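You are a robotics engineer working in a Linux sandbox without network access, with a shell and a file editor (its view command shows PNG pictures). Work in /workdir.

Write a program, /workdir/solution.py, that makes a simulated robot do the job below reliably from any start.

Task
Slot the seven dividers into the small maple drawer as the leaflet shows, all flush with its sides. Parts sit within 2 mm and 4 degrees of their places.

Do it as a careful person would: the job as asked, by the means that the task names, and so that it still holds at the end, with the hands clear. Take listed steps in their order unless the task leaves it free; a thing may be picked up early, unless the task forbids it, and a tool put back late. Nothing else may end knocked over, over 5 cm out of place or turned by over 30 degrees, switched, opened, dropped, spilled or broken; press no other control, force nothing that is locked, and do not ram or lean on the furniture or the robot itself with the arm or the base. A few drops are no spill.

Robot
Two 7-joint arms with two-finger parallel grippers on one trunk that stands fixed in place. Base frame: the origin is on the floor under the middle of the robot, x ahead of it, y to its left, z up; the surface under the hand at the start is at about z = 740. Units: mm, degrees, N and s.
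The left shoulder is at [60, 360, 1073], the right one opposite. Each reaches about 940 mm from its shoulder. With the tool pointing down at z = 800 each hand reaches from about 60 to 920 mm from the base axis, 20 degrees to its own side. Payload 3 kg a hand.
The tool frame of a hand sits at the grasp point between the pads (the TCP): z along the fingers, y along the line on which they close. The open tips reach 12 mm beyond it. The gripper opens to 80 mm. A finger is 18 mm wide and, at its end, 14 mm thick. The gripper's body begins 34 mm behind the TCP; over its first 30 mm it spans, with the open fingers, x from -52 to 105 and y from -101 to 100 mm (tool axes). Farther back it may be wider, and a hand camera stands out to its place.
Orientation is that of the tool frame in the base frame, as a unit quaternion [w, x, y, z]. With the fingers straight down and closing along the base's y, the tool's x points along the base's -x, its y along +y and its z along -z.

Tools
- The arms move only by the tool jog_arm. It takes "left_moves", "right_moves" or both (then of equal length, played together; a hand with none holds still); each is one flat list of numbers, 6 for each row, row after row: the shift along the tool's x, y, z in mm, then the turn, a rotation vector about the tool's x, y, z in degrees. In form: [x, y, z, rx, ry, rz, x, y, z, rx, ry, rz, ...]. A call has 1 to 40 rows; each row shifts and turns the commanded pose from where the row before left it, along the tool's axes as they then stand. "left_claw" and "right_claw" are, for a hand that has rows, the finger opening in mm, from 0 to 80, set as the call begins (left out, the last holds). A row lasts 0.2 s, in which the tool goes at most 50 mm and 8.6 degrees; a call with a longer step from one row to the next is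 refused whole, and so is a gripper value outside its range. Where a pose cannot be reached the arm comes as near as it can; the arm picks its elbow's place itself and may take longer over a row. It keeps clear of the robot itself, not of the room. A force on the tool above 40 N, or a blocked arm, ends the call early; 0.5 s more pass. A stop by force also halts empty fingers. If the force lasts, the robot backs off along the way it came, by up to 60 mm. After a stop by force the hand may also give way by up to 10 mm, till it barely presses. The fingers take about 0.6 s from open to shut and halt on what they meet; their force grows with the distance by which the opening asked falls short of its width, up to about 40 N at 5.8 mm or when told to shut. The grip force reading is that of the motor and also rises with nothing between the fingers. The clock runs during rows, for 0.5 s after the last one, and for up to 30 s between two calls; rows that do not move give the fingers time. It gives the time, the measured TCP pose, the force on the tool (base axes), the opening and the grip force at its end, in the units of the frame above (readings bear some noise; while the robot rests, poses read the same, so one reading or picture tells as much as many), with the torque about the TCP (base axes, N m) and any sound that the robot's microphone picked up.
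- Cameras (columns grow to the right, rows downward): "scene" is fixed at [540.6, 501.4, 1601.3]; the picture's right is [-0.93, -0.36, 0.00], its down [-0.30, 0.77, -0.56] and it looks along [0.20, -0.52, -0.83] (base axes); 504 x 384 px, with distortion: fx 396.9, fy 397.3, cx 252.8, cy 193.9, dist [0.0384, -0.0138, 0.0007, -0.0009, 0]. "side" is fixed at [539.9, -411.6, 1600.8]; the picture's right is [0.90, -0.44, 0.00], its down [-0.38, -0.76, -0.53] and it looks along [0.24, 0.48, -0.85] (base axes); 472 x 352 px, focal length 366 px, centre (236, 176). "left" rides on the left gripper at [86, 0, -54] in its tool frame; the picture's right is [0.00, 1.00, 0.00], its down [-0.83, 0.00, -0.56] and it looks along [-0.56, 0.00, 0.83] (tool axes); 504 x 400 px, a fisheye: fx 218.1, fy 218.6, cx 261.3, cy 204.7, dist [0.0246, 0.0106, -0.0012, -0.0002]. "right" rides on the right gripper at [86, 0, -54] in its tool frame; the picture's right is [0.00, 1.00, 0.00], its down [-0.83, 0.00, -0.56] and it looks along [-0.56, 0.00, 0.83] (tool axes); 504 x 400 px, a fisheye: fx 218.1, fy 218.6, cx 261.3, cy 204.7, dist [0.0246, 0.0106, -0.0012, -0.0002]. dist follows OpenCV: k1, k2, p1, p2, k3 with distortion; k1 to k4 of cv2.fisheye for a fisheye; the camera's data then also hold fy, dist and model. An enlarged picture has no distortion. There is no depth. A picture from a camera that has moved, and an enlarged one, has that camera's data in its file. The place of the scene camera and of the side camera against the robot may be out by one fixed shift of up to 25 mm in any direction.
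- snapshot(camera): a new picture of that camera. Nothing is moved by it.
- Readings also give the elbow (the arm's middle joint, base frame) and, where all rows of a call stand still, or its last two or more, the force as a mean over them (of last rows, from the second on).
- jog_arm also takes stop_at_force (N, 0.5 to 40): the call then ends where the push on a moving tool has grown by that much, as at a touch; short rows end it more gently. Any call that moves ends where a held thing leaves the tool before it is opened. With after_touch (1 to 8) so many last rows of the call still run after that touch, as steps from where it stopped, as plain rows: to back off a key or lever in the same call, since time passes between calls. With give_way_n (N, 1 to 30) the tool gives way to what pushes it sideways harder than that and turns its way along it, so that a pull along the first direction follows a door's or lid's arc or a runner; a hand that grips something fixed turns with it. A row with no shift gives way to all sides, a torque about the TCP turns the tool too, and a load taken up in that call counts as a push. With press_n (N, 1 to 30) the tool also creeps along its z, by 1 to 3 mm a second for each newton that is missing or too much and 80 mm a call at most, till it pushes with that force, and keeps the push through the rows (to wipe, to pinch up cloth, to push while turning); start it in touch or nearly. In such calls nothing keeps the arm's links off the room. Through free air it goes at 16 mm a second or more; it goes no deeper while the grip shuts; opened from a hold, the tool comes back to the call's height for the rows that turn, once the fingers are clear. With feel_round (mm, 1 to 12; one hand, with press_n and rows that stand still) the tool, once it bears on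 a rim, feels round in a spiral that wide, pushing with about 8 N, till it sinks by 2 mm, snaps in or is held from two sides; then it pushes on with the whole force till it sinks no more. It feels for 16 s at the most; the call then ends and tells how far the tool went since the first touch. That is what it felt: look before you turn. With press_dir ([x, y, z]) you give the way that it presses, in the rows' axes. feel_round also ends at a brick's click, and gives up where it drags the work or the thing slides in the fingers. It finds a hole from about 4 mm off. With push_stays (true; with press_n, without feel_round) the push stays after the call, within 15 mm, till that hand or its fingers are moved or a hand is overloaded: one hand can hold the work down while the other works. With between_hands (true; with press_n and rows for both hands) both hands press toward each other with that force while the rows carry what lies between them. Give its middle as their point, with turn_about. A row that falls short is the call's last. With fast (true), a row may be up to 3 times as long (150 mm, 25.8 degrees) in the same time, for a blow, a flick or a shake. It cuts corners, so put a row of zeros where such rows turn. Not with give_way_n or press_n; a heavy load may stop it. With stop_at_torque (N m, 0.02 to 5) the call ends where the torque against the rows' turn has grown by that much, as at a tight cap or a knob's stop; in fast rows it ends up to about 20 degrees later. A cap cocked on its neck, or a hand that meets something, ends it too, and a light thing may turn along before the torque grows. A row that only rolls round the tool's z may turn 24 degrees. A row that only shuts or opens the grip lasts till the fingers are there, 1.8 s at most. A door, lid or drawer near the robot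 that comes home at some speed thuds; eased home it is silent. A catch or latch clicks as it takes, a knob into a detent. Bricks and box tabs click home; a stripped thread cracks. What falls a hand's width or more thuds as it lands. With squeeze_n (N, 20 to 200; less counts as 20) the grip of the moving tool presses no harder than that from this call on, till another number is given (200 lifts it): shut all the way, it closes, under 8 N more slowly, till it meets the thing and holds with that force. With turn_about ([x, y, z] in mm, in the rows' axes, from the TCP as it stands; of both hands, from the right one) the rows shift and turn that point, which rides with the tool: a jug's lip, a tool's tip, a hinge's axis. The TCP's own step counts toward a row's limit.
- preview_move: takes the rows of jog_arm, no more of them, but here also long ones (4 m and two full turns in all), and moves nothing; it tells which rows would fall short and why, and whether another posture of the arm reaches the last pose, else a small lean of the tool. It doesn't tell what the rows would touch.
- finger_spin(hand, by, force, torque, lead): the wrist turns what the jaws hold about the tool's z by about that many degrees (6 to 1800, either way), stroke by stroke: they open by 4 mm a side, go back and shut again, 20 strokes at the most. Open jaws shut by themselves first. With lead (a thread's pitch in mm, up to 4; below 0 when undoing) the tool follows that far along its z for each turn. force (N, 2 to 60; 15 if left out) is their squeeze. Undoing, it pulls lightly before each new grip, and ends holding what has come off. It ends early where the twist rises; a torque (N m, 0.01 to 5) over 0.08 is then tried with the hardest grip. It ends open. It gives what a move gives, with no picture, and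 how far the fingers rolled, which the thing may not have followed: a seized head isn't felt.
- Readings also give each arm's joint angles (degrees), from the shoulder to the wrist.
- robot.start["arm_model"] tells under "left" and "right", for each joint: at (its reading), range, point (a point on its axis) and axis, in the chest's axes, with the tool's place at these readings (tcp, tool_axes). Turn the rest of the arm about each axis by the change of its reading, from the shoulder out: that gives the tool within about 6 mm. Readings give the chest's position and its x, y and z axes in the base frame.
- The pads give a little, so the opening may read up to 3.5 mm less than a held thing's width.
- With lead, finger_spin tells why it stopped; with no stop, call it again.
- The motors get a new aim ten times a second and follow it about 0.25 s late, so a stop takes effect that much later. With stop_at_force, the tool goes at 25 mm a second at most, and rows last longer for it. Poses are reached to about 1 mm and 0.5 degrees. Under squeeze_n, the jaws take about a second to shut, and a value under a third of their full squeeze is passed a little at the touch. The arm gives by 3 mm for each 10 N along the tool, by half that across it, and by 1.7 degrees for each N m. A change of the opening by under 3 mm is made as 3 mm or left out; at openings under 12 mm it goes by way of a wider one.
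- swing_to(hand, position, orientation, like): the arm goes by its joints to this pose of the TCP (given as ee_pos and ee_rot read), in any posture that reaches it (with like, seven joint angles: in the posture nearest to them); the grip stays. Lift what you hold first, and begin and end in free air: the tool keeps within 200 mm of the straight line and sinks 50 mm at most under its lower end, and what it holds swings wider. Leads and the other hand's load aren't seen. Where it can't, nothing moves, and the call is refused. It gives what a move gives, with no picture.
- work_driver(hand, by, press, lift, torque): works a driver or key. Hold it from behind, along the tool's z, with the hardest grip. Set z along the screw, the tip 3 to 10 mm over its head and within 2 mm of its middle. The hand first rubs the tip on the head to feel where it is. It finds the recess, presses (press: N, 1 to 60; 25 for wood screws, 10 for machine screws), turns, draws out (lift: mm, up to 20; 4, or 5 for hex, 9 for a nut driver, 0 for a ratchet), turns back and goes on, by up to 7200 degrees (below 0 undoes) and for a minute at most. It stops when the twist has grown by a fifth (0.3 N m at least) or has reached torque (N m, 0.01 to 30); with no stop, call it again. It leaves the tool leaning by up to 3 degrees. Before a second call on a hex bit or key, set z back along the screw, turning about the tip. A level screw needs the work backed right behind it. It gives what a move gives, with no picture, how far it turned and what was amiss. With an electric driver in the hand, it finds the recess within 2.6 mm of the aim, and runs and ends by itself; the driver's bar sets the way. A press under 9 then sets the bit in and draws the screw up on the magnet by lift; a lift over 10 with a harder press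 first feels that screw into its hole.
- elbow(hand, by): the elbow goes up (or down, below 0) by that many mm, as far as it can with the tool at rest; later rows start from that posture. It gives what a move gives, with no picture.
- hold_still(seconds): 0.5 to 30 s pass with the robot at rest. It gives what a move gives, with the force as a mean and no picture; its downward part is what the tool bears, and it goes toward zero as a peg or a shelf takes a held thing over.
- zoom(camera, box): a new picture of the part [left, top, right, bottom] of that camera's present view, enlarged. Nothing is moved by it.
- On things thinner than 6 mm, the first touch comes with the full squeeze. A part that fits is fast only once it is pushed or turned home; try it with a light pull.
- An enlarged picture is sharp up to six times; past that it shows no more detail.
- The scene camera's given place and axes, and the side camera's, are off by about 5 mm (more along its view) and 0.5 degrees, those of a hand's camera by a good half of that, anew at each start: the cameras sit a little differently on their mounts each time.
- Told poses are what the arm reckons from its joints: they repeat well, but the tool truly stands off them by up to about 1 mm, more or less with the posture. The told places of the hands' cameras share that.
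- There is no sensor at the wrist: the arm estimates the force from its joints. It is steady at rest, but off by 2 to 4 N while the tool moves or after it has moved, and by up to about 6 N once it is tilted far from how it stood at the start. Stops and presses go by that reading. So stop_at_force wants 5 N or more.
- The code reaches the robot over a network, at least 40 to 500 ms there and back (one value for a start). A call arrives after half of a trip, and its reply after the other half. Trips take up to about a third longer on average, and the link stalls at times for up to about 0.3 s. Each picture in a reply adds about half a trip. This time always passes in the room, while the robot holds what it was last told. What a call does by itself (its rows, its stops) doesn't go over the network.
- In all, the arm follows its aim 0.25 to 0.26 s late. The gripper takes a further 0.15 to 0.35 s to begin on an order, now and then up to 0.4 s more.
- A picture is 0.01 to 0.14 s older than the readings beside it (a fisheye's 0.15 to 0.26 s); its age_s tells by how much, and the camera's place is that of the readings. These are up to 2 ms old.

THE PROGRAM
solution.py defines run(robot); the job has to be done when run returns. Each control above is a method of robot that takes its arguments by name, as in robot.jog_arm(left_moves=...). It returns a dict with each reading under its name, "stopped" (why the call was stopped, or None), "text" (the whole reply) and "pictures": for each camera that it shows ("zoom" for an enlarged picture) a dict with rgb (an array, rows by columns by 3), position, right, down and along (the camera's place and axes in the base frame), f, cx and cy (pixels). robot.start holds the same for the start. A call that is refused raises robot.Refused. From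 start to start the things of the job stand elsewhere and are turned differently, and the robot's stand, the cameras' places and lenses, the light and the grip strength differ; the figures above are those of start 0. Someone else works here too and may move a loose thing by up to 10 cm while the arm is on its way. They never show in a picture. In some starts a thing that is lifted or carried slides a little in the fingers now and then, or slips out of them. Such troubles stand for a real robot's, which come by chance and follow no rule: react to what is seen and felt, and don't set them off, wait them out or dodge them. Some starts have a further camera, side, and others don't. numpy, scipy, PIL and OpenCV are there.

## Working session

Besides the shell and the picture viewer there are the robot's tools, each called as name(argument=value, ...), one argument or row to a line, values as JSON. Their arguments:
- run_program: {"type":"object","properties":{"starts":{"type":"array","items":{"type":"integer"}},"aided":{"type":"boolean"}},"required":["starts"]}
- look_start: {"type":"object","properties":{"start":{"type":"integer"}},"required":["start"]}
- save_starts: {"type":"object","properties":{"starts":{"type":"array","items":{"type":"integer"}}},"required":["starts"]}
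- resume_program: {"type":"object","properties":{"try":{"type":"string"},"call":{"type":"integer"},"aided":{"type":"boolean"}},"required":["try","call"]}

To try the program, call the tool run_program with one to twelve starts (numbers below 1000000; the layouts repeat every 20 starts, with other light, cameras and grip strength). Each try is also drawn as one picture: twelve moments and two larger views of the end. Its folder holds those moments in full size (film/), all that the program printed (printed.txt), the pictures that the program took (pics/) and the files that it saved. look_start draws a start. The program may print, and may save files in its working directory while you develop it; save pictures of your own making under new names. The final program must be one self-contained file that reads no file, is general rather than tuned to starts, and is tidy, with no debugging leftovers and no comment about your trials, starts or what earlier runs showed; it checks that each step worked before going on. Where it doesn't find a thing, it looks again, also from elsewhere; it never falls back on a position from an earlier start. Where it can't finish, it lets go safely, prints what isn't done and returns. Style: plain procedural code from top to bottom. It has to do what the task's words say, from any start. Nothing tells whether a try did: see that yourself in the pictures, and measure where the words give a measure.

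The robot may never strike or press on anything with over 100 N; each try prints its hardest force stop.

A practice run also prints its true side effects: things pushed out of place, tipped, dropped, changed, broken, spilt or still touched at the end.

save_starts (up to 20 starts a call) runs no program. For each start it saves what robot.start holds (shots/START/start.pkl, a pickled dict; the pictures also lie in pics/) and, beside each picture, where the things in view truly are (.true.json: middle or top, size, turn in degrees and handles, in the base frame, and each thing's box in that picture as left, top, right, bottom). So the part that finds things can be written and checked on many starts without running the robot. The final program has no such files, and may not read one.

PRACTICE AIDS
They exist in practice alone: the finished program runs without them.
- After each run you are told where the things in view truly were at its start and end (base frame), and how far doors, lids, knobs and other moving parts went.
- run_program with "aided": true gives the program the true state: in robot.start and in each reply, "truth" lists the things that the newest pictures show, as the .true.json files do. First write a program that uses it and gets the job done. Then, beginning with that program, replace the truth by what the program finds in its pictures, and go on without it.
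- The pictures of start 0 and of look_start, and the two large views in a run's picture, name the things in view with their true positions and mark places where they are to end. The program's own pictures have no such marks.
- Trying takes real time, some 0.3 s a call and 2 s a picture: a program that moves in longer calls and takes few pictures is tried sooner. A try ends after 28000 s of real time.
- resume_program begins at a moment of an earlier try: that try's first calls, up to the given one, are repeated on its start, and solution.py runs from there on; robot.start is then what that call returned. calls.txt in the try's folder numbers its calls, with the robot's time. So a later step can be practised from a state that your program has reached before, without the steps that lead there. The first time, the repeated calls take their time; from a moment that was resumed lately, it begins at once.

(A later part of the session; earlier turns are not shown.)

```bash
cd /workdir && cat src/b_vision.py src/d_find.py src/e_plan.py
```

```text
# ---------------------------------------------------------------- seeing

def camera_pose(picture):
    pose = np.eye(4)
    pose[:3, :3] = Rotation.from_matrix(np.c_[picture["right"], picture["down"], picture["along"]]).as_matrix()
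    pose[:3, 3] = picture["position"]
    return pose


def project(picture, points):
    """Pixels of points given in the camera's axes."""
    x, y, z = points[..., 0], points[..., 1], points[..., 2]
    if picture.get("model") == "fisheye":
        k, r = picture["dist"], np.hypot(x, y) + 1e-9
        angle = np.arctan2(r, z)
        scale = angle * np.polyval([k[3], k[2], k[1], k[0], 1], angle ** 2) / r
        scale = np.where(angle < 1.08, scale, 1e3)
    else:
        scale = 1 / np.maximum(z, 1e-3)
    return np.stack([picture["cx"] + picture["f"] * x * scale,
                     picture["cy"] + picture.get("fy", picture["f"]) * y * scale], -1)


def hidden(points, eye, boxes):
    ray = eye - points
    ray = np.where(abs(ray) < 1e-9, 1e-9, ray)[:, None]
    a = (boxes[None, :, :, 0] + 0.1 - points[:, None]) / ray
    b = (boxes[None, :, :, 1] - 0.1 - points[:, None]) / ray
    enter, leave = np.minimum(a, b).max(-1), np.maximum(a, b).min(-1)
    return ((leave > np.maximum(enter, 0)) & (enter < 1)).any(-1)


def in_sight(view, points, things):
    """Which points (base frame) lie in the picture with nothing known before them."""
    pixels = project(view, carry(inverse(view["eye"]), points))
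    rows, columns = view["rgb"].shape[:2]
    seen = (pixels > 5).all(1) & (pixels < [columns - 6, rows - 6]).all(1)
    screens = view["grippers"] + [(t["pose"], t["shape"]["boxes"]) for t in things]
    for pose, boxes in screens:
        back = inverse(pose)
        seen[seen] = ~hidden(carry(back, points[seen]), carry(back, view["eye"][:3, 3]), boxes)
    return seen


def nearest_edges(view, pixels, normals, reach):
    """For each pixel the offset of the best straight edge along its normal, and that edge's contrast."""
    steps = np.arange(-np.ceil(reach.max()) - 1, np.ceil(reach.max()) + 1.1, 0.5)
    tangents = normals[:, ::-1] * [1, -1]
    spots = (pixels[:, None, None] + steps[:, None, None] * normals[:, None, None]
             + np.linspace(-3, 3, 5)[:, None] * tangents[:, None, None]).astype(np.float32)
    flat = spots.reshape(len(pixels), -1, 2)
    profile = cv2.remap(view["smooth"], flat[..., 0], flat[..., 1], cv2.INTER_CUBIC).reshape(*spots.shape[:3], 3)
    rise = profile[:, 2:] - profile[:, :-2]
    slope = np.linalg.norm(rise.mean(2), axis=-1)
    evenness = slope ** 2 / ((rise ** 2).sum(-1).mean(-1) + 1e-6)
    steps, middle = steps[2:-2], slope[:, 1:-1]
    peak = (middle >= slope[:, 2:]) & (middle > slope[:, :-2]) & (abs(steps) <= reach[:, None])
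    strength = middle * peak * evenness[:, 1:-1] ** 2
    best = (np.sqrt(strength) * np.exp(-0.5 * (steps / reach[:, None]) ** 2)).argmax(1)
    rows = np.arange(len(pixels))
    a, b, c = slope[rows, best], slope[rows, best + 1], slope[rows, best + 2]
    offset = steps[best] + np.clip(0.25 * (a - c) / np.minimum(a - 2 * b + c, -1e-6), -0.25, 0.25)
    return offset, strength[rows, best] / (profile[rows, best + 2].mean((-1, -2)) + 25)


def motion_jacobian(points):
    """How points move with a small shift (mm) and turn (degrees) of their frame."""
    turn = np.cross(np.eye(3)[None], points[:, None]).transpose(0, 2, 1) * np.pi / 180
    return np.concatenate([np.broadcast_to(np.eye(3), turn.shape), turn], -1)


def edge_equations(view, thing, chosen, reach_mm):
    """Offsets (px) from the thing's drawn edges to those in the picture, and how thing and camera change them."""
    shape = thing["shape"]
    points = shape["points"][chosen]
    into = inverse(view["eye"]) @ thing["pose"]
    local = carry(into, points)
    pixels = project(view, local)
    lens = np.stack([project(view, local + 0.01 * e) - pixels for e in np.eye(3)], -1) * 100
    tangents = np.einsum("nij,nj->ni", lens, shape["ways"][chosen] @ into[:3, :3].T)
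    normals = tangents[:, ::-1] * [-1, 1] / (np.linalg.norm(tangents, axis=1, keepdims=True) + 1e-9)
    gain = np.einsum("ni,nij->nj", normals, lens)
    scale = np.linalg.norm(gain, axis=1)
    reach = np.clip(reach_mm * scale, 1.5, 25)
    offset, contrast = nearest_edges(view, pixels, normals, reach)
    by_thing = np.einsum("nj,njk->nk", gain @ into[:3, :3], motion_jacobian(points))
    by_camera = -np.einsum("nj,njk->nk", gain, motion_jacobian(local))
    noise = np.hypot(0.25, 0.12 * scale) * np.where(shape["convex"][chosen], 1, 2)
    width = np.maximum(1.5 * noise, reach / 3.5)
    worth = shape["worth"][chosen] if "worth" in shape else np.ones(len(chosen))
    weight = np.clip(worth * contrast / 0.12, 0, np.sqrt(worth)) ** 2 / (1 + (offset / width) ** 2) ** 2 / noise ** 2
    found = (np.sqrt(worth) * contrast > 0.04) & (abs(offset) < reach / 2)
    exact = worth * found / (1 + (offset / noise) ** 2)
    return offset, weight, by_thing, by_camera, (found.sum(), exact.sum(), len(found))


def fit(views, things, spreads, reaches, shifts=()):
    """Move things until their edges lie on those in the views.

    spreads holds, for the first things, six standard deviations each; the others only block the sight.
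    shifts holds pairs (views, spread) of cameras that may move together.
    Each moved thing gets "seen", the number of its edge points in sight, "match", the share of them
    that were found, and "score", which also counts how exactly they lie.
    """
    count = len(spreads)
    spread = np.concatenate([np.array(s, float) for s in spreads] + [np.array(s, float) for _, s in shifts])
    total = np.zeros(len(spread))
    for step, reach_mm in enumerate(reaches):
        if step % 3 == 0:
            sights = [(view, n, np.nonzero(in_sight(view, carry(t["pose"], t["shape"]["points"]), things))[0])
                      for view in views for n, t in enumerate(things[:count])]
        normal, pull = np.diag(spread ** -2), -total * spread ** -2
        tally = np.zeros((count, 3))
        for view, n, chosen in sights:
            if len(chosen):
                offset, weight, by_thing, by_camera, found = edge_equations(view, things[n], chosen, reach_mm)
                rows = np.zeros((len(chosen), len(spread)))
                rows[:, 6 * n:6 * n + 6] = by_thing
                for m, (group, _) in enumerate(shifts, count):
                    if any(view is v for v in group):
                        rows[:, 6 * m:6 * m + 6] = by_camera
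                normal += 0.25 * rows.T @ (rows * weight[:, None])
                pull += 0.25 * rows.T @ (offset * weight)
                tally[n] += found
        change = np.linalg.solve(normal, pull)
        total += change
        moves = [frame(c[:3], c[3:]) for c in change.reshape(-1, 6)]
        for thing, move in zip(things[:count], moves):
            thing["pose"] = thing["pose"] @ move
        for (group, _), move in zip(shifts, moves[count:]):
            for view in group:
                view["eye"] = view["eye"] @ move
    for thing, (found, exact, seen) in zip(things, tally):
        thing.update(match=found / max(seen, 1), score=exact / max(seen, 1), seen=int(seen))
    return total.reshape(-1, 6)


def from_above(view, middle, radius, z, cell):
    """The view laid out on a level plane (rows along x, log brightness), and where it is valid."""
    span = np.arange(-int(radius / cell), int(radius / cell) + 1) * cell
    spots = np.stack(np.meshgrid(middle[0] + span, middle[1] + span, [z], indexing="ij"), -1)[:, :, 0]
    pixels = project(view, carry(inverse(view["eye"]), spots)).astype(np.float32)
    rows, columns = view["rgb"].shape[:2]
    valid = ((pixels > 3).all(-1) & (pixels < [columns - 4, rows - 4]).all(-1)).astype(np.uint8)
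    flat = cv2.remap(np.log(view["smooth"].mean(2) + 20), pixels[..., 0], pixels[..., 1], cv2.INTER_LINEAR)
    return flat, cv2.erode(valid, np.ones((5, 5), np.uint8))


def edge_map(flat, valid, faint=0.05, crowding=0.0):
    """The edges in a laid-out view, each as a vector of twice its angle; faint and crowded ones count less."""
    gx, gy = cv2.Sobel(flat, cv2.CV_32F, 0, 1) / 8, cv2.Sobel(flat, cv2.CV_32F, 1, 0) / 8
    power = gx * gx + gy * gy
    power += faint ** 2 + crowding * cv2.GaussianBlur(power, (0, 0), 3)
    return (np.dstack([gx * gx - gy * gy, 2 * gx * gy]) * (valid / power)[..., None]).astype(np.float32)


def candidates(view, shape, middle, radius, yaws, cell, how_many):
    """The level poses near middle at which the shape's upper edges best cover those in the view."""
    flat = shape["ways"][:, 2] == 0
    layers = [(z, flat & (shape["points"][:, 2] == z)) for z in (0, 18.2, 22 - RACK_OVER_TABLE)]
    half = int(np.linalg.norm(shape["points"][:, :2], axis=1).max() / cell) + 2
    maps = [(edge_map(*from_above(view, middle, (int(radius / cell) + half + 0.5) * cell, middle[2] + z, cell)), on)
            for z, on in layers if on.any()]
    found = []
    for yaw in yaws:
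        turn, score = level((0, 0, 0), yaw), 0
        for edges, on in maps:
            spots, ways = carry(turn, shape["points"][on])[:, :2] / cell + half, carry(turn, shape["ways"][on])
            doubled = np.c_[ways[:, 1] ** 2 - ways[:, 0] ** 2, -2 * ways[:, 0] * ways[:, 1]]
            pattern = np.zeros((2 * half + 1, 2 * half + 1, 2), np.float32)
            for corner in itertools.product((0, 1), repeat=2):
                near = np.floor(spots).astype(int) + corner
                np.add.at(pattern, tuple(near.T), doubled * (1 - abs(spots - near)).prod(1, keepdims=True))
            score = score + cv2.matchTemplate(edges, pattern, cv2.TM_CCORR)
        peaks = np.argwhere(score >= cv2.dilate(score, np.ones((5, 5), np.uint8)))
        for peak in peaks[np.argsort(-score[tuple(peaks.T)])[:how_many]]:
            found.append((score[tuple(peak)], *(middle[:2] + (peak - len(score) // 2) * cell), yaw))
    best = []
    for score, x, y, yaw in sorted(found, reverse=True):
        if len(best) < how_many and all(np.hypot(x - a, y - b) > 6 or abs(wrap(yaw - c)) > 5 for a, b, c in best):
            best.append((x, y, yaw))
    return [level((x, y, middle[2]), yaw) for x, y, yaw in best]


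# ---------------------------------------------------------------- finding the things

# How far a fit may move a thing (mm and degrees), and how far off it seeks edges in each of its rounds (mm).
LOOSE = [6, 6, 6, 0.6, 0.6, 2]
RESTING = [3, 3, 1.5, 0.15, 0.15, 1]
STANDING = [1.5, 1.5, 1.0, 1.0, 0.15, 0.7]
JITTER = [0.25, 0.25, 0.25, 0.04, 0.04, 0.04]
WIDE, FINE, ROUGH = [5, 4, 3, 2, 1.5, 1], [2.5, 2, 1.5, 1, 1, 1], [5, 4, 3, 2.4, 2.4, 2.4]


def evidence(thing):
    return (thing["match"] - 0.3) * thing["seen"]


def surroundings(job, thing):
    return [other for other in job["holders"] if other is not thing]


def best_fit(view, thing, poses, others, spread):
    tries = [dict(thing, pose=pose) for pose in poses]
    for trial in tries:
        fit([view], [trial] + others, [spread], WIDE if thing["kind"] == "drawer" else ROUGH)
    return max(tries, key=evidence)


def recognise(job, view, thing, radius=130, held=()):
    """Follow the drawer or a board from where it was last; if it isn't there, search round about. True if seen."""
    others, last = surroundings(job, thing) + list(held), upright(thing["pose"])
    best = best_fit(view, thing, [last], others, RESTING)
    if best["match"] < 0.65:
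        guesses = candidates(view, thing["shape"], last[:3, 3], radius, heading(last) + np.arange(-36, 37, 2.0), 2.5, 4)
        best = best_fit(view, thing, [upright(best["pose"])] + guesses, others, RESTING)
    seen = best["match"] > 0.5 and best["seen"] > 100
    if seen:
        thing["pose"] = best["pose"]
    return seen


def look_for(job, hand, thing, held=None):
    """Look from above, and from other sides if need be. True if the thing was found."""
    x, y = thing["pose"][:2, 3]
    for back, aside, height in ((100, 0, 220), (60, 90, 290), (60, -90, 290), (200, 0, 330)):
        travel(job, hand, level(within_reach(hand, (x - back, y + aside, job["table"] + height), 740)) @ DOWN)
        view = take_view(job, hand)
        in_hand = [divider(held["kind"], view["tool"] @ DOWN @ held["grip"])] if held else []
        if recognise(job, view, thing, 180, in_hand):
            return True
    return False


def sight_drawer(view, middle, yaws, rises):
    """The empty drawer as one view alone shows it, sought at several heights since the camera may be off."""
    drawer = holder("drawer", [], np.eye(4))
    guesses = [guess for rise in rises for guess in candidates(view, drawer["shape"], middle + (0, 0, rise), 24, yaws, 2, 2)]
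    return best_fit(view, drawer, guesses, [], LOOSE)


def sightings_of_drawer(job, hand, start):
    """Views of the empty drawer from several sides, each with the drawer that it shows."""
    travel(job, hand, level(start) @ DOWN)
    view, side = take_view(job, hand), SIDE[hand]
    middle = np.array([700, 50, job["table"] + RIM_OVER_TABLE])
    rough = candidates(view, SHAPES["drawer"], middle, 330, np.arange(-180, 180, 2.5), 3, 1)[0]
    yaws = [heading(rough) + quarter + turn for quarter in (0, 90, 180, 270) for turn in (-2, 0, 2)]
    pairs = [(view, sight_drawer(view, rough[:3, 3], yaws, range(-18, 19, 6)))]
    if pairs[0][1]["match"] < 0.55:
        return []
    middle, yaw = pairs[0][1]["pose"][:3, 3], heading(pairs[0][1]["pose"])
    for turn, tilt, x, y, z, limit in ((0, -30, -90, 40, 120, 760), (0, 22, -20, 60, 150, 690),
                                       (-75, 0, -20, 90, 140, 750), (75, 0, -20, 20, 140, 750)):
        spot = within_reach(hand, middle + (x, y * side, z), limit)
        travel(job, hand, level(spot, turn * side) @ frame(turn=(0, tilt, 0)) @ DOWN)
        view = take_view(job, hand)
        pairs.append((view, sight_drawer(view, middle, yaw + np.arange(-1, 2), range(-8, 9, 4))))
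    best = max(seen["match"] for _, seen in pairs)
    return [pair for pair in pairs if pair[1]["match"] > max(0.55, best - 0.2)]


def calibrate(job, hand):
    """Find the drawer, and by it where the hand's camera truly sits. Returns the drawer, or None."""
    corners = np.array(list(itertools.product((-120, 120), (-120, 120), (0,))), float)
    for x, y, z in ((600, 200, 300), (520, 100, 330), (680, 120, 330), (600, 20, 260)):
        pairs = sightings_of_drawer(job, hand, (x, y * SIDE[hand], job["table"] + z))
        if len(pairs) < 4:
            continue

        def misfit(x):
            fix, mean = frame(x[:3], x[3:6]), carry(pairs[0][1]["pose"] @ frame(x[6:9], x[9:]), corners)
            gaps = [carry(view["eye"] @ fix @ inverse(view["eye"]) @ seen["pose"], corners) - mean for view, seen in pairs]
            return np.r_[np.ravel(gaps), x[:6] / [5, 5, 10, 0.5, 0.5, 0.5]]

        solved = least_squares(misfit, np.zeros(12), loss="soft_l1", f_scale=0.5)
        fix, views = frame(solved.x[:3], solved.x[3:6]), [view for view, _ in pairs]
        drawer = holder("drawer", [], pairs[0][1]["pose"] @ frame(solved.x[6:9], solved.x[9:]))
        for view in views:
            view["eye"] = view["eye"] @ fix
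        rest = fit(views, [drawer], [[3, 3, 3, 0.3, 0.3, 1]], FINE,
                   [(views, [3, 3, 3, 0.2, 0.2, 0.2])] + [([view], JITTER) for view in views])[1]
        if drawer["match"] > 0.6 and abs(solved.fun[:-6]).max() < 3:
            job["lens"][hand] = job["lens"][hand] @ fix @ frame(rest[:3], rest[3:])
            return drawer
    return None


def find_in_hand(views, part, others, slides):
    """Where a divider held by its faces now sits. It can pivot between the pads and slide along them, nothing else."""
    hand_pose = views[0]["tool"] @ DOWN
    shape = dict(part["shape"], worth=np.where(part["shape"]["ways"][:, 1] == 1, 5.0, 1.0))

    def attempt(grip, slid):
        trial = {"shape": shape, "pose": hand_pose @ grip}
        fit(views, [trial] + others, [[1.5, 0.3, 1.2, 0.02, 2, 0.2] if slid else [0.15, 0.3, 0.08, 0.02, 2, 0.2]], FINE)
        pivot = twist(inverse(hand_pose @ part["grip"]) @ trial["pose"])[4]
        trial["score"] *= (0.88 if slid else 1) * (1 - 0.1 * min(abs(pivot), 1.5))
        return trial

    best = max((attempt(frame((0, 0, slide), (0, pitch, 0)) @ part["grip"], slide != 0)
                for slide in slides for pitch in (0, -1.5, 1.5, -3, 3, -5, 5, -7, 7)), key=lambda trial: trial["score"])
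    if len(slides) > 1:
        shifted = [attempt(inverse(hand_pose) @ best["pose"] @ frame((x, 0, 0)), True) for x in (-9, -6, -3, 3, 6, 9)]
        best = max([best] + shifted, key=lambda trial: trial["score"])
    if best["match"] > 0.5:
        part["grip"] = inverse(hand_pose) @ best["pose"]
    part["pose"] = hand_pose @ part["grip"]
    return best["match"] > 0.5


# ---------------------------------------------------------------- reach, and drawing the drawer near

PICK_REACH, SEAT_REACH, ARM_REACH = 785.0, 762.0, 790.0


def near_side(drawer):
    """The quarter turn of the drawer's frame whose -x side faces the robot."""
    return -90 * round(heading(drawer["pose"]) / 90)


def pull_direction(job):
    """The way toward the robot on which the drawer keeps clear of the boards."""
    drawer = job["drawer"]
    foot = outline(drawer)[drawer["shape"]["points"][:, 2] == -RIM_OVER_TABLE]
    options = []
    for turn in range(-12, 13, 2):
        way = -level((0, 0, 0), heading(drawer["pose"]) + near_side(drawer) + turn)[:3, 0]
        swept = np.concatenate([foot + s * way for s in range(20, 181, 20)])
        room = min((abs(carry(inverse(board["pose"]), swept)[:, :2]) - (137.5, 82.5)).max(1).min() for board in job["boards"])
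        options.append((min(room, 12) - 0.3 * abs(turn), way))
    return max(options, key=lambda option: option[0])[1]


def pull_needed(hand, spot, way):
    return next((s for s in range(0, 300, 5) if stretch(hand, spot + s * way) <= SEAT_REACH), 300)


def plan(job):
    """For each seat that is still empty, in the leaflet's order: a hand, a divider, and how far to pull the drawer."""
    drawer, way, steps = job["drawer"], pull_direction(job), []

    def cheapest(source, seat):
        board, part = source
        start, goal = (board["pose"] @ seat_pose(part[1]))[:3, 3], (drawer["pose"] @ seat_pose(seat))[:3, 3]
        options = []
        for hand in HANDS:
            pull = pull_needed(hand, goal, way)
            cost = pull + 20 * max(0, stretch(hand, start) - PICK_REACH) + 0.1 * (stretch(hand, start) + stretch(hand, goal))
            options.append({"hand": hand, "board": board, "part": part, "seat": seat, "pull": pull, "cost": cost})
        return min(options, key=lambda option: option["cost"])

    for kind, seats in LEAFLET:
        empty = [seat for seat in seats if (kind, seat) not in drawer["parts"]]
        sources = [(board, part) for board in job["boards"] for part in board["parts"] if part[0] == kind]
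        orders = [[cheapest(*pair) for pair in zip(order, empty)] for order in itertools.permutations(sources)]
        steps += min(orders, key=lambda order: sum(step["cost"] ** 2 for step in order))
    return steps


def shove(job, hand, contact, claw, shift):
    """Slide the drawer by shift with the sides of the fingers, set down at contact (x, y, z, yaw in its frame)."""
    drawer = job["drawer"]
    take_turn(job, hand)
    for _ in range(3):
        start = upright(drawer["pose"]) @ level(contact[:3], contact[3]) @ DOWN
        travel(job, hand, raised(start, 70), claw=claw)
        if not (recognise(job, take_view(job, hand), drawer) or look_for(job, hand, drawer)):
            return False
        before, start = drawer["pose"][:3, 3], upright(drawer["pose"]) @ level(contact[:3], contact[3]) @ DOWN
        if np.linalg.norm(job["aim"][hand][:3, 3] - raised(start, 70)[:3, 3]) < 10:
            break
    else:
        return False
    way = shift / np.linalg.norm(shift)
    move(job, hand, raised(start, 42))
    if not move(job, hand, start, step=5, stop_at_force=10):
        move(job, hand, frame(shift + 7 * way) @ start, step=5, stop_at_force=30)
        drawer["pose"] = frame(job["aim"][hand][:3, 3] - start[:3, 3] - 7 * way) @ drawer["pose"]
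        move(job, hand, frame(-6 * way) @ job["aim"][hand])
    travel(job, hand, raised(job["aim"][hand], 100))
    if not (recognise(job, take_view(job, hand), drawer) or look_for(job, hand, drawer)):
        return False
    job["pulled"] = job["pulled"] + (drawer["pose"][:3, 3] - before) * (1, 1, 0)
    return np.linalg.norm(drawer["pose"][:3, 3] - before - shift) < 20


def nearer_hand(job):
    return min(HANDS, key=lambda hand: stretch(hand, job["drawer"]["pose"][:3, 3]))


def draw_near(job, hand, distance):
    """Pull the drawer toward the robot with the shut fingers inside its near wall, in line with its weight."""
    turn = near_side(job["drawer"]) % 360
    contact = {0: (-103, 0), 90: (-25, -97), 180: (103, 0), 270: (-25, 97)}[turn]
    return shove(job, hand, (*contact, -3, turn), 0, pull_direction(job) * distance)


def push_back(job):
    """Push the drawer back to just short of where it stood, with the open fingers outside its near wall."""
    for _ in range(3):
        distance, turn = np.linalg.norm(job["pulled"]), near_side(job["drawer"]) % 360
        if distance < 30:
            return True
        contact = {0: (-192, 0, 14), 90: (-25, -143, -3), 180: (149, 0, -3), 270: (-25, 143, -3)}[turn]
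        shove(job, nearer_hand(job), (*contact, turn), 46, -job["pulled"] * (distance - 12) / distance)
    return np.linalg.norm(job["pulled"]) < 45
```

```bash
cd /workdir && cat src/f_work.py src/g_search.py
```

```text
# ---------------------------------------------------------------- taking and slotting a divider

GRIP_DEPTH, ROLL = 10.0, 5.0
SLIDES = (0, -2.5, -5, -7.5, -10, -12.5, 2.5)


def refill(thing, parts):
    thing.update(holder(thing["kind"], parts, thing["pose"]))


def wrist_cost(hand, tool):
    turn = abs(wrist_turn(hand, tool))
    return turn + 10 * max(0, turn - 140) + max(0, abs(heading(tool @ DOWN)) - 110)


def tool_at_seat(job, seat, grip):
    return job["drawer"]["pose"] @ seat_pose(seat) @ inverse(grip) @ DOWN


def best_reading_of(job, hand, kind, seat, grip):
    """Of the like ways to count a grip, the one that has the divider upright and suits the wrist at the seat."""
    return min((grip @ same for same in symmetries(kind)),
               key=lambda same: (same[2, 2] < 0, wrist_cost(hand, tool_at_seat(job, seat, same))))


def hand_turn(job, step):
    """The half turn (0 or 180) of the hand against the divider that suits the wrist at the board and at the seat."""
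    hand, (kind, slot) = step["hand"], step["part"]

    def cost(turn):
        grip = best_reading_of(job, hand, kind, step["seat"], level((0, 0, 0), turn))
        return (wrist_cost(hand, step["board"]["pose"] @ seat_pose(slot) @ level((0, 0, 0), turn) @ DOWN)
                + wrist_cost(hand, tool_at_seat(job, step["seat"], grip)))

    return min((0, 180), key=cost)


def grasp_pose(hand, pose, turn):
    """The middle of the top edge, or a little nearer where the arm is at its limit."""
    pose = upright(pose)
    nearer = np.clip(stretch(hand, pose[:3, 3]) - 775, 0, 14) * np.sign(pose[:2, 0] @ (SHOULDER[hand] - pose[:2, 3]))
    return pose @ level((nearer, 0, -GRIP_DEPTH), turn) @ DOWN


def take(job, step):
    """Go for the step's divider. Returns it, in hand or not; None if its board wasn't where it had been."""
    hand, board, (kind, slot), turn = step["hand"], step["board"], step["part"], hand_turn(job, step)
    above = raised(grasp_pose(hand, board["pose"] @ seat_pose(slot), turn), 58)
    take_turn(job, hand)
    travel(job, hand, above, claw=36)
    view = take_view(job, hand)
    if not recognise(job, view, board):
        look_for(job, hand, board)
        return None
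    part = dict(divider(kind, board["pose"] @ seat_pose(slot)), hand=None, seat=step["seat"], rack=(board, slot), tried=[])
    if np.linalg.norm(raised(grasp_pose(hand, part["pose"], turn), 58)[:3, 3] - above[:3, 3]) > 12:
        return None
    job["part"] = part
    refill(board, [other for other in board["parts"] if other != step["part"]])
    ends = carry(upright(view["tool"] @ DOWN), [[-min(HALF_LENGTH[kind], 100), 0, -52], [HALF_LENGTH[kind], 0, -52]])
    fit([view, close_up(job, view, ends, 12)], [part, board, job["drawer"]], [STANDING], FINE)
    if part["match"] < 0.5:
        return part
    grasp = grasp_pose(hand, part["pose"], turn)
    move(job, hand, raised(grasp, 28))
    if not move(job, hand, grasp, grasp, step=5, stop_at_force=10):
        set_grip(job, hand, 0)
    if not holding(job, hand, THICKNESS):
        set_grip(job, hand, 30)
        return part
    sits = inverse(tool_pose(job, hand) @ DOWN) @ part["pose"]
    grip = frame((sits[0, 3], 0, sits[2, 3]), (0, twist(sits @ level((0, 0, 0), -turn))[4], 0)) @ level((0, 0, 0), turn)
    part.update(hand=hand, width=THICKNESS, grip=grip, failures=0)
    move(job, hand, raised(grasp, 22), step=6)
    return part


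def well_held(job, part):
    """Whether the divider is in hand, square, in the middle of its top edge and deep enough to be slotted in."""
    if part["hand"] is None:
        return False
    part["grip"] = best_reading_of(job, part["hand"], part["kind"], part["seat"], part["grip"])
    along, _, height = inverse(part["grip"])[:3, 3]
    return (abs(along) < 17 and height < -2 and np.linalg.norm(slant(part["grip"])) < 7 and part["failures"] < 4
            and abs(wrist_turn(part["hand"], tool_at_seat(job, part["seat"], part["grip"]))) < 158)


def held_at(part, place, along, first_y, second_y, first_z, second_z, roll):
    """The tool pose that puts the two lower corners so far (mm) beside their grooves and over the rim."""
    half = HALF_LENGTH[part["kind"]]
    yaw, pitch = np.degrees(np.array([second_y - first_y, first_z - second_z]) / (2 * half))
    corner = place @ level((along - half, first_y, first_z), yaw) @ frame(turn=(0, pitch, 0)) @ frame(turn=(roll, 0, 0))
    return corner @ frame((half, 0, HEIGHT)) @ inverse(part["grip"]) @ DOWN


def guide(job, hand, part, seat, stages, force):
    """Lead a held divider through stages, each a number of rows and the figures of held_at."""
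    place = job["drawer"]["pose"] @ seat
    poses = way_between(hand, job["aim"][hand], held_at(part, place, *stages[0][1:]), 5)
    for (_, *start), (rows, *end) in zip(stages, stages[1:]):
        poses += [held_at(part, place, *spot) for spot in np.linspace(start, end, rows + 1)[1:]]
    jog(job, hand, poses + poses[-1:], stop_at_force=force)


def check_held(job, hand, part, slides=(0,)):
    """Look at the held divider and the drawer. Returns the heights of its lower corners over the rim, or None."""
    if part["hand"] is None:
        return None
    view = take_view(job, hand)
    part["pose"] = view["tool"] @ DOWN @ part["grip"]
    if not recognise(job, view, job["drawer"], held=[part]):
        return None
    views = [view, close_up(job, view, carry(view["tool"], [[-36, 0, -6], [58, 0, -6]]), 14)]
    if not find_in_hand(views, part, [job["drawer"]], slides):
        return None
    half = HALF_LENGTH[part["kind"]]
    return carry(inverse(job["drawer"]["pose"]) @ part["pose"], [[-half, 0, -HEIGHT], [half, 0, -HEIGHT]])[:, 2]


def lean(job, hand, seat):
    """The sense of a roll about the seat's length that leans the hand toward its shoulder."""
    place = job["drawer"]["pose"] @ seat
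    return 1 if place[:2, 1] @ (place[:2, 3] - SHOULDER[hand]) > 0 else -1


def enter(job, hand, part, seat, effort):
    """Bring first one end and then the other into its groove. Returns the corners' heights, or None.

    The divider is rolled a little, so that the lower edge of a corner dips into the groove well off its middle
    and is caught by the groove's wall as the corner slides across.
    """
    sense, short = lean(job, hand, seat), part["kind"] == "short"
    start, end = sense * (np.array([1.6, -2.4]) + np.array([0.4, -0.4]) * min(effort, 4))
    along, tilt, roll = (1.7, 2.4, 1.1)[effort % 3], 7 if short else 9, sense * ROLL
    dip = 0.8 if short else 1
    stages = [(0, along, start, start, 2.5), (4, along, start, start, -1.8 * dip), (8, along + 0.2, end, end, -3 * dip),
              (4, along, end / 2, end / 2, -4.6), (3, 1.1, 0, 0, -5)]
    guide(job, hand, part, seat, [(*stage, stage[-1] + tilt, roll) for stage in stages], 18)
    heights = check_held(job, hand, part)
    if heights is None or heights[0] > -2.5:
        return None
    push = (-1.5, -2.1, -0.8)[effort % 3]
    guide(job, hand, part, seat,
          [(0, 0.6, 0, 0, -5, 2.5, roll), (3, push, 0, start, -5, 2, roll), (4, push, 0, start, -5, -1.8 * dip, roll),
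           (8, push - 0.2, 0, end, -5, -3 * dip, roll), (4, push / 2, 0, end / 2, -6, -5, roll / 2),
           (3, 0, 0, 0, -7, -7, 0)], 18)
    heights = check_held(job, hand, part)
    return None if heights is None or heights.max() > -3.5 else heights


def lower(job, hand, part, seat, heights):
    """Slide an entered divider down to the floor, wiggling it where the slots meet or it sticks. True if it is down."""
    for effort in range(5):
        depth = -heights.mean()
        at_lap = part["kind"] in ("long", "cross down") and depth < LAP_DEPTH + 2
        start = max(depth - 2, 5) if effort else depth
        catch = LAP_DEPTH - 1 if at_lap and (depth > LAP_DEPTH - 3 or not effort) else start
        stages = [(0, 0, 0, 0, -start), (int(abs(catch - start) / 4) + 1, 0, 0, 0, -catch)]
        for turns in np.arange(1, 25) / 8 if at_lap or effort else []:
            size, angle = (0.9 + 0.3 * effort) * min(1, 3 * turns, 9 - 3 * turns), 2 * np.pi * turns
            stages.append((1, size * np.cos(angle), size * np.sin(angle * 7 / 6), size * np.sin(angle * 5 / 6),
                           -min(catch + 2.5 * turns ** 0.6, HEIGHT + 1)))
        stages += [(int((HEIGHT + stages[-1][-1]) / 2.5) + 2, 0, 0, 0, -HEIGHT - 2), (2, 0, 0, 0, -HEIGHT - 2)]
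        guide(job, hand, part, seat, [(*stage, stage[-1], 0) for stage in stages], 14 + 3 * effort)
        heights = check_held(job, hand, part)
        if heights is None or heights.max() > -2:
            return False
        if heights.mean() < 1.3 - HEIGHT:
            return True
    return False


def slot_in(job, hand, part):
    """Carry a well held divider to its seat and make one try at sliding it home. True if it is down."""
    drawer, seat = job["drawer"], seat_pose(part["seat"])

    def hover():
        return held_at(part, upright(drawer["pose"]) @ seat, 2, 0, 0, 28, 36, lean(job, hand, seat) * ROLL)

    goal = hover()
    if stretch(hand, goal[:3, 3]) > ARM_REACH:
        draw_near(job, other_hand(hand), pull_needed(hand, goal[:3, 3], pull_direction(job)) + 10)
        take_turn(job, hand)
        return False
    travel(job, hand, goal)
    if check_held(job, hand, part, SLIDES) is None:
        if part["hand"] and look_for(job, hand, drawer, part) and part["hand"]:
            find_held(job, part, [hand])
        part["failures"] += 1
    elif well_held(job, part) and np.linalg.norm(hover()[:3, 3] - goal[:3, 3]) < 8:
        heights = enter(job, hand, part, seat, part["failures"])
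        if heights is not None and lower(job, hand, part, seat, heights):
            return True
        part["failures"] += 1
        move(job, hand, raised(job["aim"][hand], max(0, goal[2, 3] - job["aim"][hand][2, 3])), step=5)
    return False


def let_go(job, hand, width):
    set_grip(job, hand, min(width + 15, 80))
    travel(job, hand, raised(job["aim"][hand], 70))


# ---------------------------------------------------------------- finding a divider that has fallen

SEARCH_RADIUS = 240
FALLEN = [4, 4, 4, 3, 3, 3]
NUDGES = [np.eye(4)] + [frame(sign * np.array(shift), (sign * roll, 0, 0)) for sign in (-1, 1) for shift, roll in
                        (((5, 0, 0), 0), ((0, 5, 0), 0), ((0, 0, 5), 0), ((0, 0, 0), 7), ((0, 6, 0), -7))]


def on_plane(eye, z, points):
    return eye + (points - eye) * (z - eye[2]) / (points[..., 2:] - eye[2])


def unexplained(view, middle, things):
    """The sharp edges of a view that no known thing accounts for, as a map and as straight pieces."""
    flat, valid = from_above(view, middle, SEARCH_RADIUS, middle[2], 1)
    eye, corner = view["eye"][:3, 3], middle[:2] - SEARCH_RADIUS
    for thing in things:
        points, ways = outline(thing), thing["shape"]["ways"] @ thing["pose"][:3, :3].T
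        dashes = (points[:, None] + ways[:, None] * [[-2.5], [2.5]])[in_sight(view, points, things)]
        dashes = on_plane(eye, middle[2], dashes)[..., :2] - corner
        cv2.polylines(valid, list(np.round(16 * dashes[..., ::-1]).astype(np.int32)), False, 0, 3, shift=4)
    edges = cv2.GaussianBlur(edge_map(flat - cv2.GaussianBlur(flat, (0, 0), 2.5), valid, 0.018, 1.0), (0, 0), 0.7)
    grey = np.clip((flat - np.median(flat[valid > 0] if valid.any() else flat)) * 140 + 128, 0, 255).astype(np.uint8)
    pieces = cv2.createLineSegmentDetector().detect(grey)[0]
    pieces = np.zeros((0, 2, 2)) if pieces is None else pieces.reshape(-1, 2, 2)[..., ::-1]
    pieces = np.dstack([pieces + corner, np.full(pieces.shape[:2], middle[2])])
    layer = {"eye": eye, "z": middle[2], "corner": corner, "edges": edges}
    return dict(layer, pieces=pieces[(np.linalg.norm(pieces[:, 1] - pieces[:, 0], axis=1) > 18)
                                     & (line_support([layer], pieces) > 0.1)])


def support(layers, points, ways):
    """How well points with their directions lie on the layers' edges, summed over the layers."""
    total = 0
    for layer in layers:
        ray = points - layer["eye"]
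        spots = np.clip(on_plane(layer["eye"], layer["z"], points)[..., :2] - layer["corner"] + 0.5, 0, 2 * SEARCH_RADIUS)
        edge = layer["edges"][spots[..., 0].astype(int), spots[..., 1].astype(int)]
        x, y = np.moveaxis(ways[..., :2] - ray[..., :2] * ways[..., 2:] / ray[..., 2:], -1, 0)
        total = total + (edge[..., 0] * (y * y - x * x) - edge[..., 1] * 2 * x * y) / (x * x + y * y + 0.02)
    return total


def along_lines(lines):
    way = lines[..., 1:, :] - lines[..., :1, :]
    return lines[..., :1, :] + way * np.linspace(0.05, 0.95, 10)[:, None], way / np.linalg.norm(way, axis=-1, keepdims=True)


def line_support(layers, lines):
    return support(layers, *along_lines(lines)).mean(-1)


def free_lines(layers, things, table, how_many):
    """The straight edges in space, clear of the known things, that the layers agree on best."""
    lines = []
    for first, second in itertools.permutations(layers, 2):
        rays, normals = first["pieces"] - first["eye"], np.cross(*np.moveaxis(second["pieces"] - second["eye"], 1, 0))
        share = (normals @ (second["eye"] - first["eye"]))[:, None, None] / (np.einsum("mk,nek->mne", normals, rays) + 1e-9)
        ends = (first["eye"] + share[..., None] * rays).reshape(-1, 2, 3)
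        lines.append(ends[(abs(ends[..., 2] - table - 75) < 76).all(1)])
    lines = np.concatenate(lines)
    length = np.linalg.norm(lines[:, 1] - lines[:, 0], axis=1)
    lines = lines[np.argsort(-(line_support(layers, lines) - 0.5) * np.sqrt(np.minimum(length, 150)))[:1500]]
    best = []
    for line in lines[np.median(clearance(along_lines(lines)[0], things, table), axis=1) > 3.5]:
        if len(best) < how_many and all(np.linalg.norm(np.cross(line - other[0], along_lines(other)[1]), axis=1).max() > 3.5
                                        for other in best):
            best.append(line)
    return best


def poses_on_line(layers, line, kind, things, table):
    """Poses of a divider that has one edge on the line, each with its support: first the roll, then the slide."""
    shape, half, length = SHAPES[kind], HALF_LENGTH[kind], np.linalg.norm(line[1] - line[0])
    base = frame(line.mean(0))
    base[:3, :3] = Rotation.align_vectors([line[1] - line[0]], [(1, 0, 0)])[0].as_matrix()
    centred, found = frame((0, 0, HEIGHT / 2)), []
    lies = [(half, HEIGHT / 2, centred), (HEIGHT / 2, half, frame(turn=(0, 90, 0)) @ centred)] if kind == "short" else \
           [(half, HEIGHT / 2, centred), (half, HEIGHT / 2, centred @ ROLLED_OVER)]
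    rolls = np.array([frame(turn=(roll, 0, 0)) for roll in np.arange(0, 360, 2.0)])
    for long, wide, lie in lies:
        poses = np.concatenate([base @ rolls @ frame((0, side, wide)) for side in (-4.5, 4.5)])
        edges = np.array([[(-length / 2, y, z, 1), (length / 2, y, z, 1)] for y in (-4.5, 4.5) for z in (-wide, wide)])
        edges = np.einsum("pij,kej->pkei", poses[:, :3], edges)
        gap = clearance(along_lines(edges)[0][..., ::3, :], things, table).min((1, 2))
        score = line_support(layers, edges).sum(1) - 2 * np.maximum(-gap - 2, 0) - 0.04 * np.clip(gap - 3, 0, 25)
        for _ in range(3 * (length < 2 * long + 10)):
            pose = poses[score.argmax()]
            score[np.linalg.norm(poses[:, :3, 3] - pose[:3, 3], axis=1) < 8] = -np.inf
            slides = np.arange(length / 2 - long - 6, long - length / 2 + 6, 1.5)
            points = carry(pose @ lie, shape["points"][::2]) + slides[:, None, None] * pose[:3, 0]
            worth = support(layers, points, shape["ways"][::2] @ (pose @ lie)[:3, :3].T).mean(1)
            found.append((worth.max(), pose @ frame((slides[worth.argmax()], 0, 0)) @ lie))
    return found


def best_of(views, kind, poses, things, allowed=lambda trial: True):
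    """The divider that the views bear out best, fitted from each of the poses; None if none is allowed."""
    tries = [divider(kind, pose) for pose in poses]
    for trial in tries:
        fit(views, [trial] + things, [FALLEN], WIDE[1:] + [1])
    return max(filter(allowed, tries), key=evidence, default=None)


def find_fallen(job, views, kind, middle, guesses):
    """The divider as the views show it: at one of the guesses or anywhere round middle. None if it isn't there."""
    things, table = job["holders"], job["table"]
    layers = [unexplained(view, middle, things) for view in views]
    found = [pair for line in free_lines(layers, things + [job["leaflet"]], table, 20)
             for pair in poses_on_line(layers, line, kind, things, table)]

    def resting(trial, give=3.5):
        return abs(clearance(outline(trial), things, table).min()) < give

    poses = (pose for _, pose in sorted(found, key=lambda pair: -pair[0]) if resting(divider(kind, pose), 8))
    best = best_of(views, kind, guesses + list(itertools.islice(poses, 12)), things, resting)
    for _ in range(2):
        best = best and best_of(views, kind, [best["pose"] @ nudge for nudge in NUDGES + [ROLLED_OVER]], things, resting)
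    return best if best and best["match"] > 0.56 and best["seen"] > 100 else None


def find_held(job, part, hands):
    """Find with these hands' cameras how the divider sits in its hand, however it is held. True if seen."""
    views, hand_pose = [take_view(job, hand) for hand in hands], tool_pose(job, part["hand"]) @ DOWN
    boxes = part["shape"]["boxes"]
    pads = frame(carry(part["grip"], np.clip(inverse(part["grip"])[:3, 3], boxes.min((0, 2)), boxes.max((0, 2)))))
    changes = [frame((x, 0, z)) for x in (0, -8, 8) for z in (0, -6, -12)]
    changes += [pads @ frame(turn=(0, pivot, 0)) @ inverse(pads) for pivot in range(-60, 61, 3)]
    best = best_of(views, part["kind"], [hand_pose @ change @ part["grip"] for change in changes], [])
    for _ in range(2):
        best = best_of(views, part["kind"], [best["pose"] @ nudge for nudge in NUDGES], [])
    if best["match"] > 0.5:
        part["grip"] = inverse(hand_pose) @ best["pose"]
    part["pose"] = hand_pose @ part["grip"]
    return best["match"] > 0.5


def search(job, hand, part):
    """Look from five sides for a divider that is out of the hands, first round where it was last. True if found."""
    board, slot = part["rack"]
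    spots = [part["pose"][:2, 3], job["drawer"]["pose"][:2, 3], board["pose"][:2, 3], part["pose"][:2, 3] - (120, 0)]
    travel(job, hand, raised(job["aim"][hand], max(0, job["table"] + 200 - job["aim"][hand][2, 3])))
    for x, y in spots:
        views = []
        for ahead, aside, yaw in ((-90, 0, 0), (-10, 100, 0), (-10, -100, 0), (50, -50, 75), (50, 50, -75)):
            spot = within_reach(hand, (x + ahead, y + aside, job["table"] + 200), 750)
            travel(job, hand, level(spot, yaw) @ DOWN, claw=80)
            views.append(take_view(job, hand))
        fit(views, job["holders"], [RESTING] * 3, WIDE)
        for thing in job["holders"]:
            if thing["seen"] > 600 and thing["match"] < 0.5:
                look_for(job, hand, thing)
        guesses = [job["drawer"]["pose"] @ seat_pose(part["seat"]), board["pose"] @ seat_pose(slot), part["pose"]]
        found = find_fallen(job, views, part["kind"], np.array([x, y, job["table"] + 50]), guesses)
        if found:
            part["pose"] = found["pose"]
            return True
    return False


def look_at_seat(job, hand, part):
    """Look from aside at a divider that was let go in its seat. True if it shows there, or a little higher."""
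    drawer, seat = job["drawer"], seat_pose(part["seat"])
    travel(job, hand, frame(-70 * lean(job, hand, seat) * (drawer["pose"] @ seat)[:3, 1]) @ job["aim"][hand])
    view = take_view(job, hand)
    if not recognise(job, view, drawer, held=[divider(part["kind"], drawer["pose"] @ seat)]):
        return False
    place, half = drawer["pose"] @ seat, HALF_LENGTH[part["kind"]]
    views = [view, close_up(job, view, carry(place, [[-half, 0, 0], [half, 0, 0]]), 14)]
    tries = [divider(part["kind"], raised(place, height)) for height in (0, 3, 6, 10)]
    for trial in tries:
        fit(views, [trial, drawer], [[0.4, 0.3, 2, 0.1, 1, 0.1]], FINE)
    best = max(tries, key=lambda trial: trial["score"])
    part["pose"] = best["pose"]
    return best["match"] > 0.56


def seated(job, part):
    """Whether the divider stands in its seat, the right way round and flush."""
    half = HALF_LENGTH[part["kind"]]
    ends, place = np.array([[-half, 0, 0], [half, 0, 0]]), job["drawer"]["pose"] @ seat_pose(part["seat"])
    return any((abs(carry(inverse(place) @ part["pose"] @ same, ends) - ends) < (2.5, 2.5, 1.5)).all()
               for same in symmetries(part["kind"]))
```

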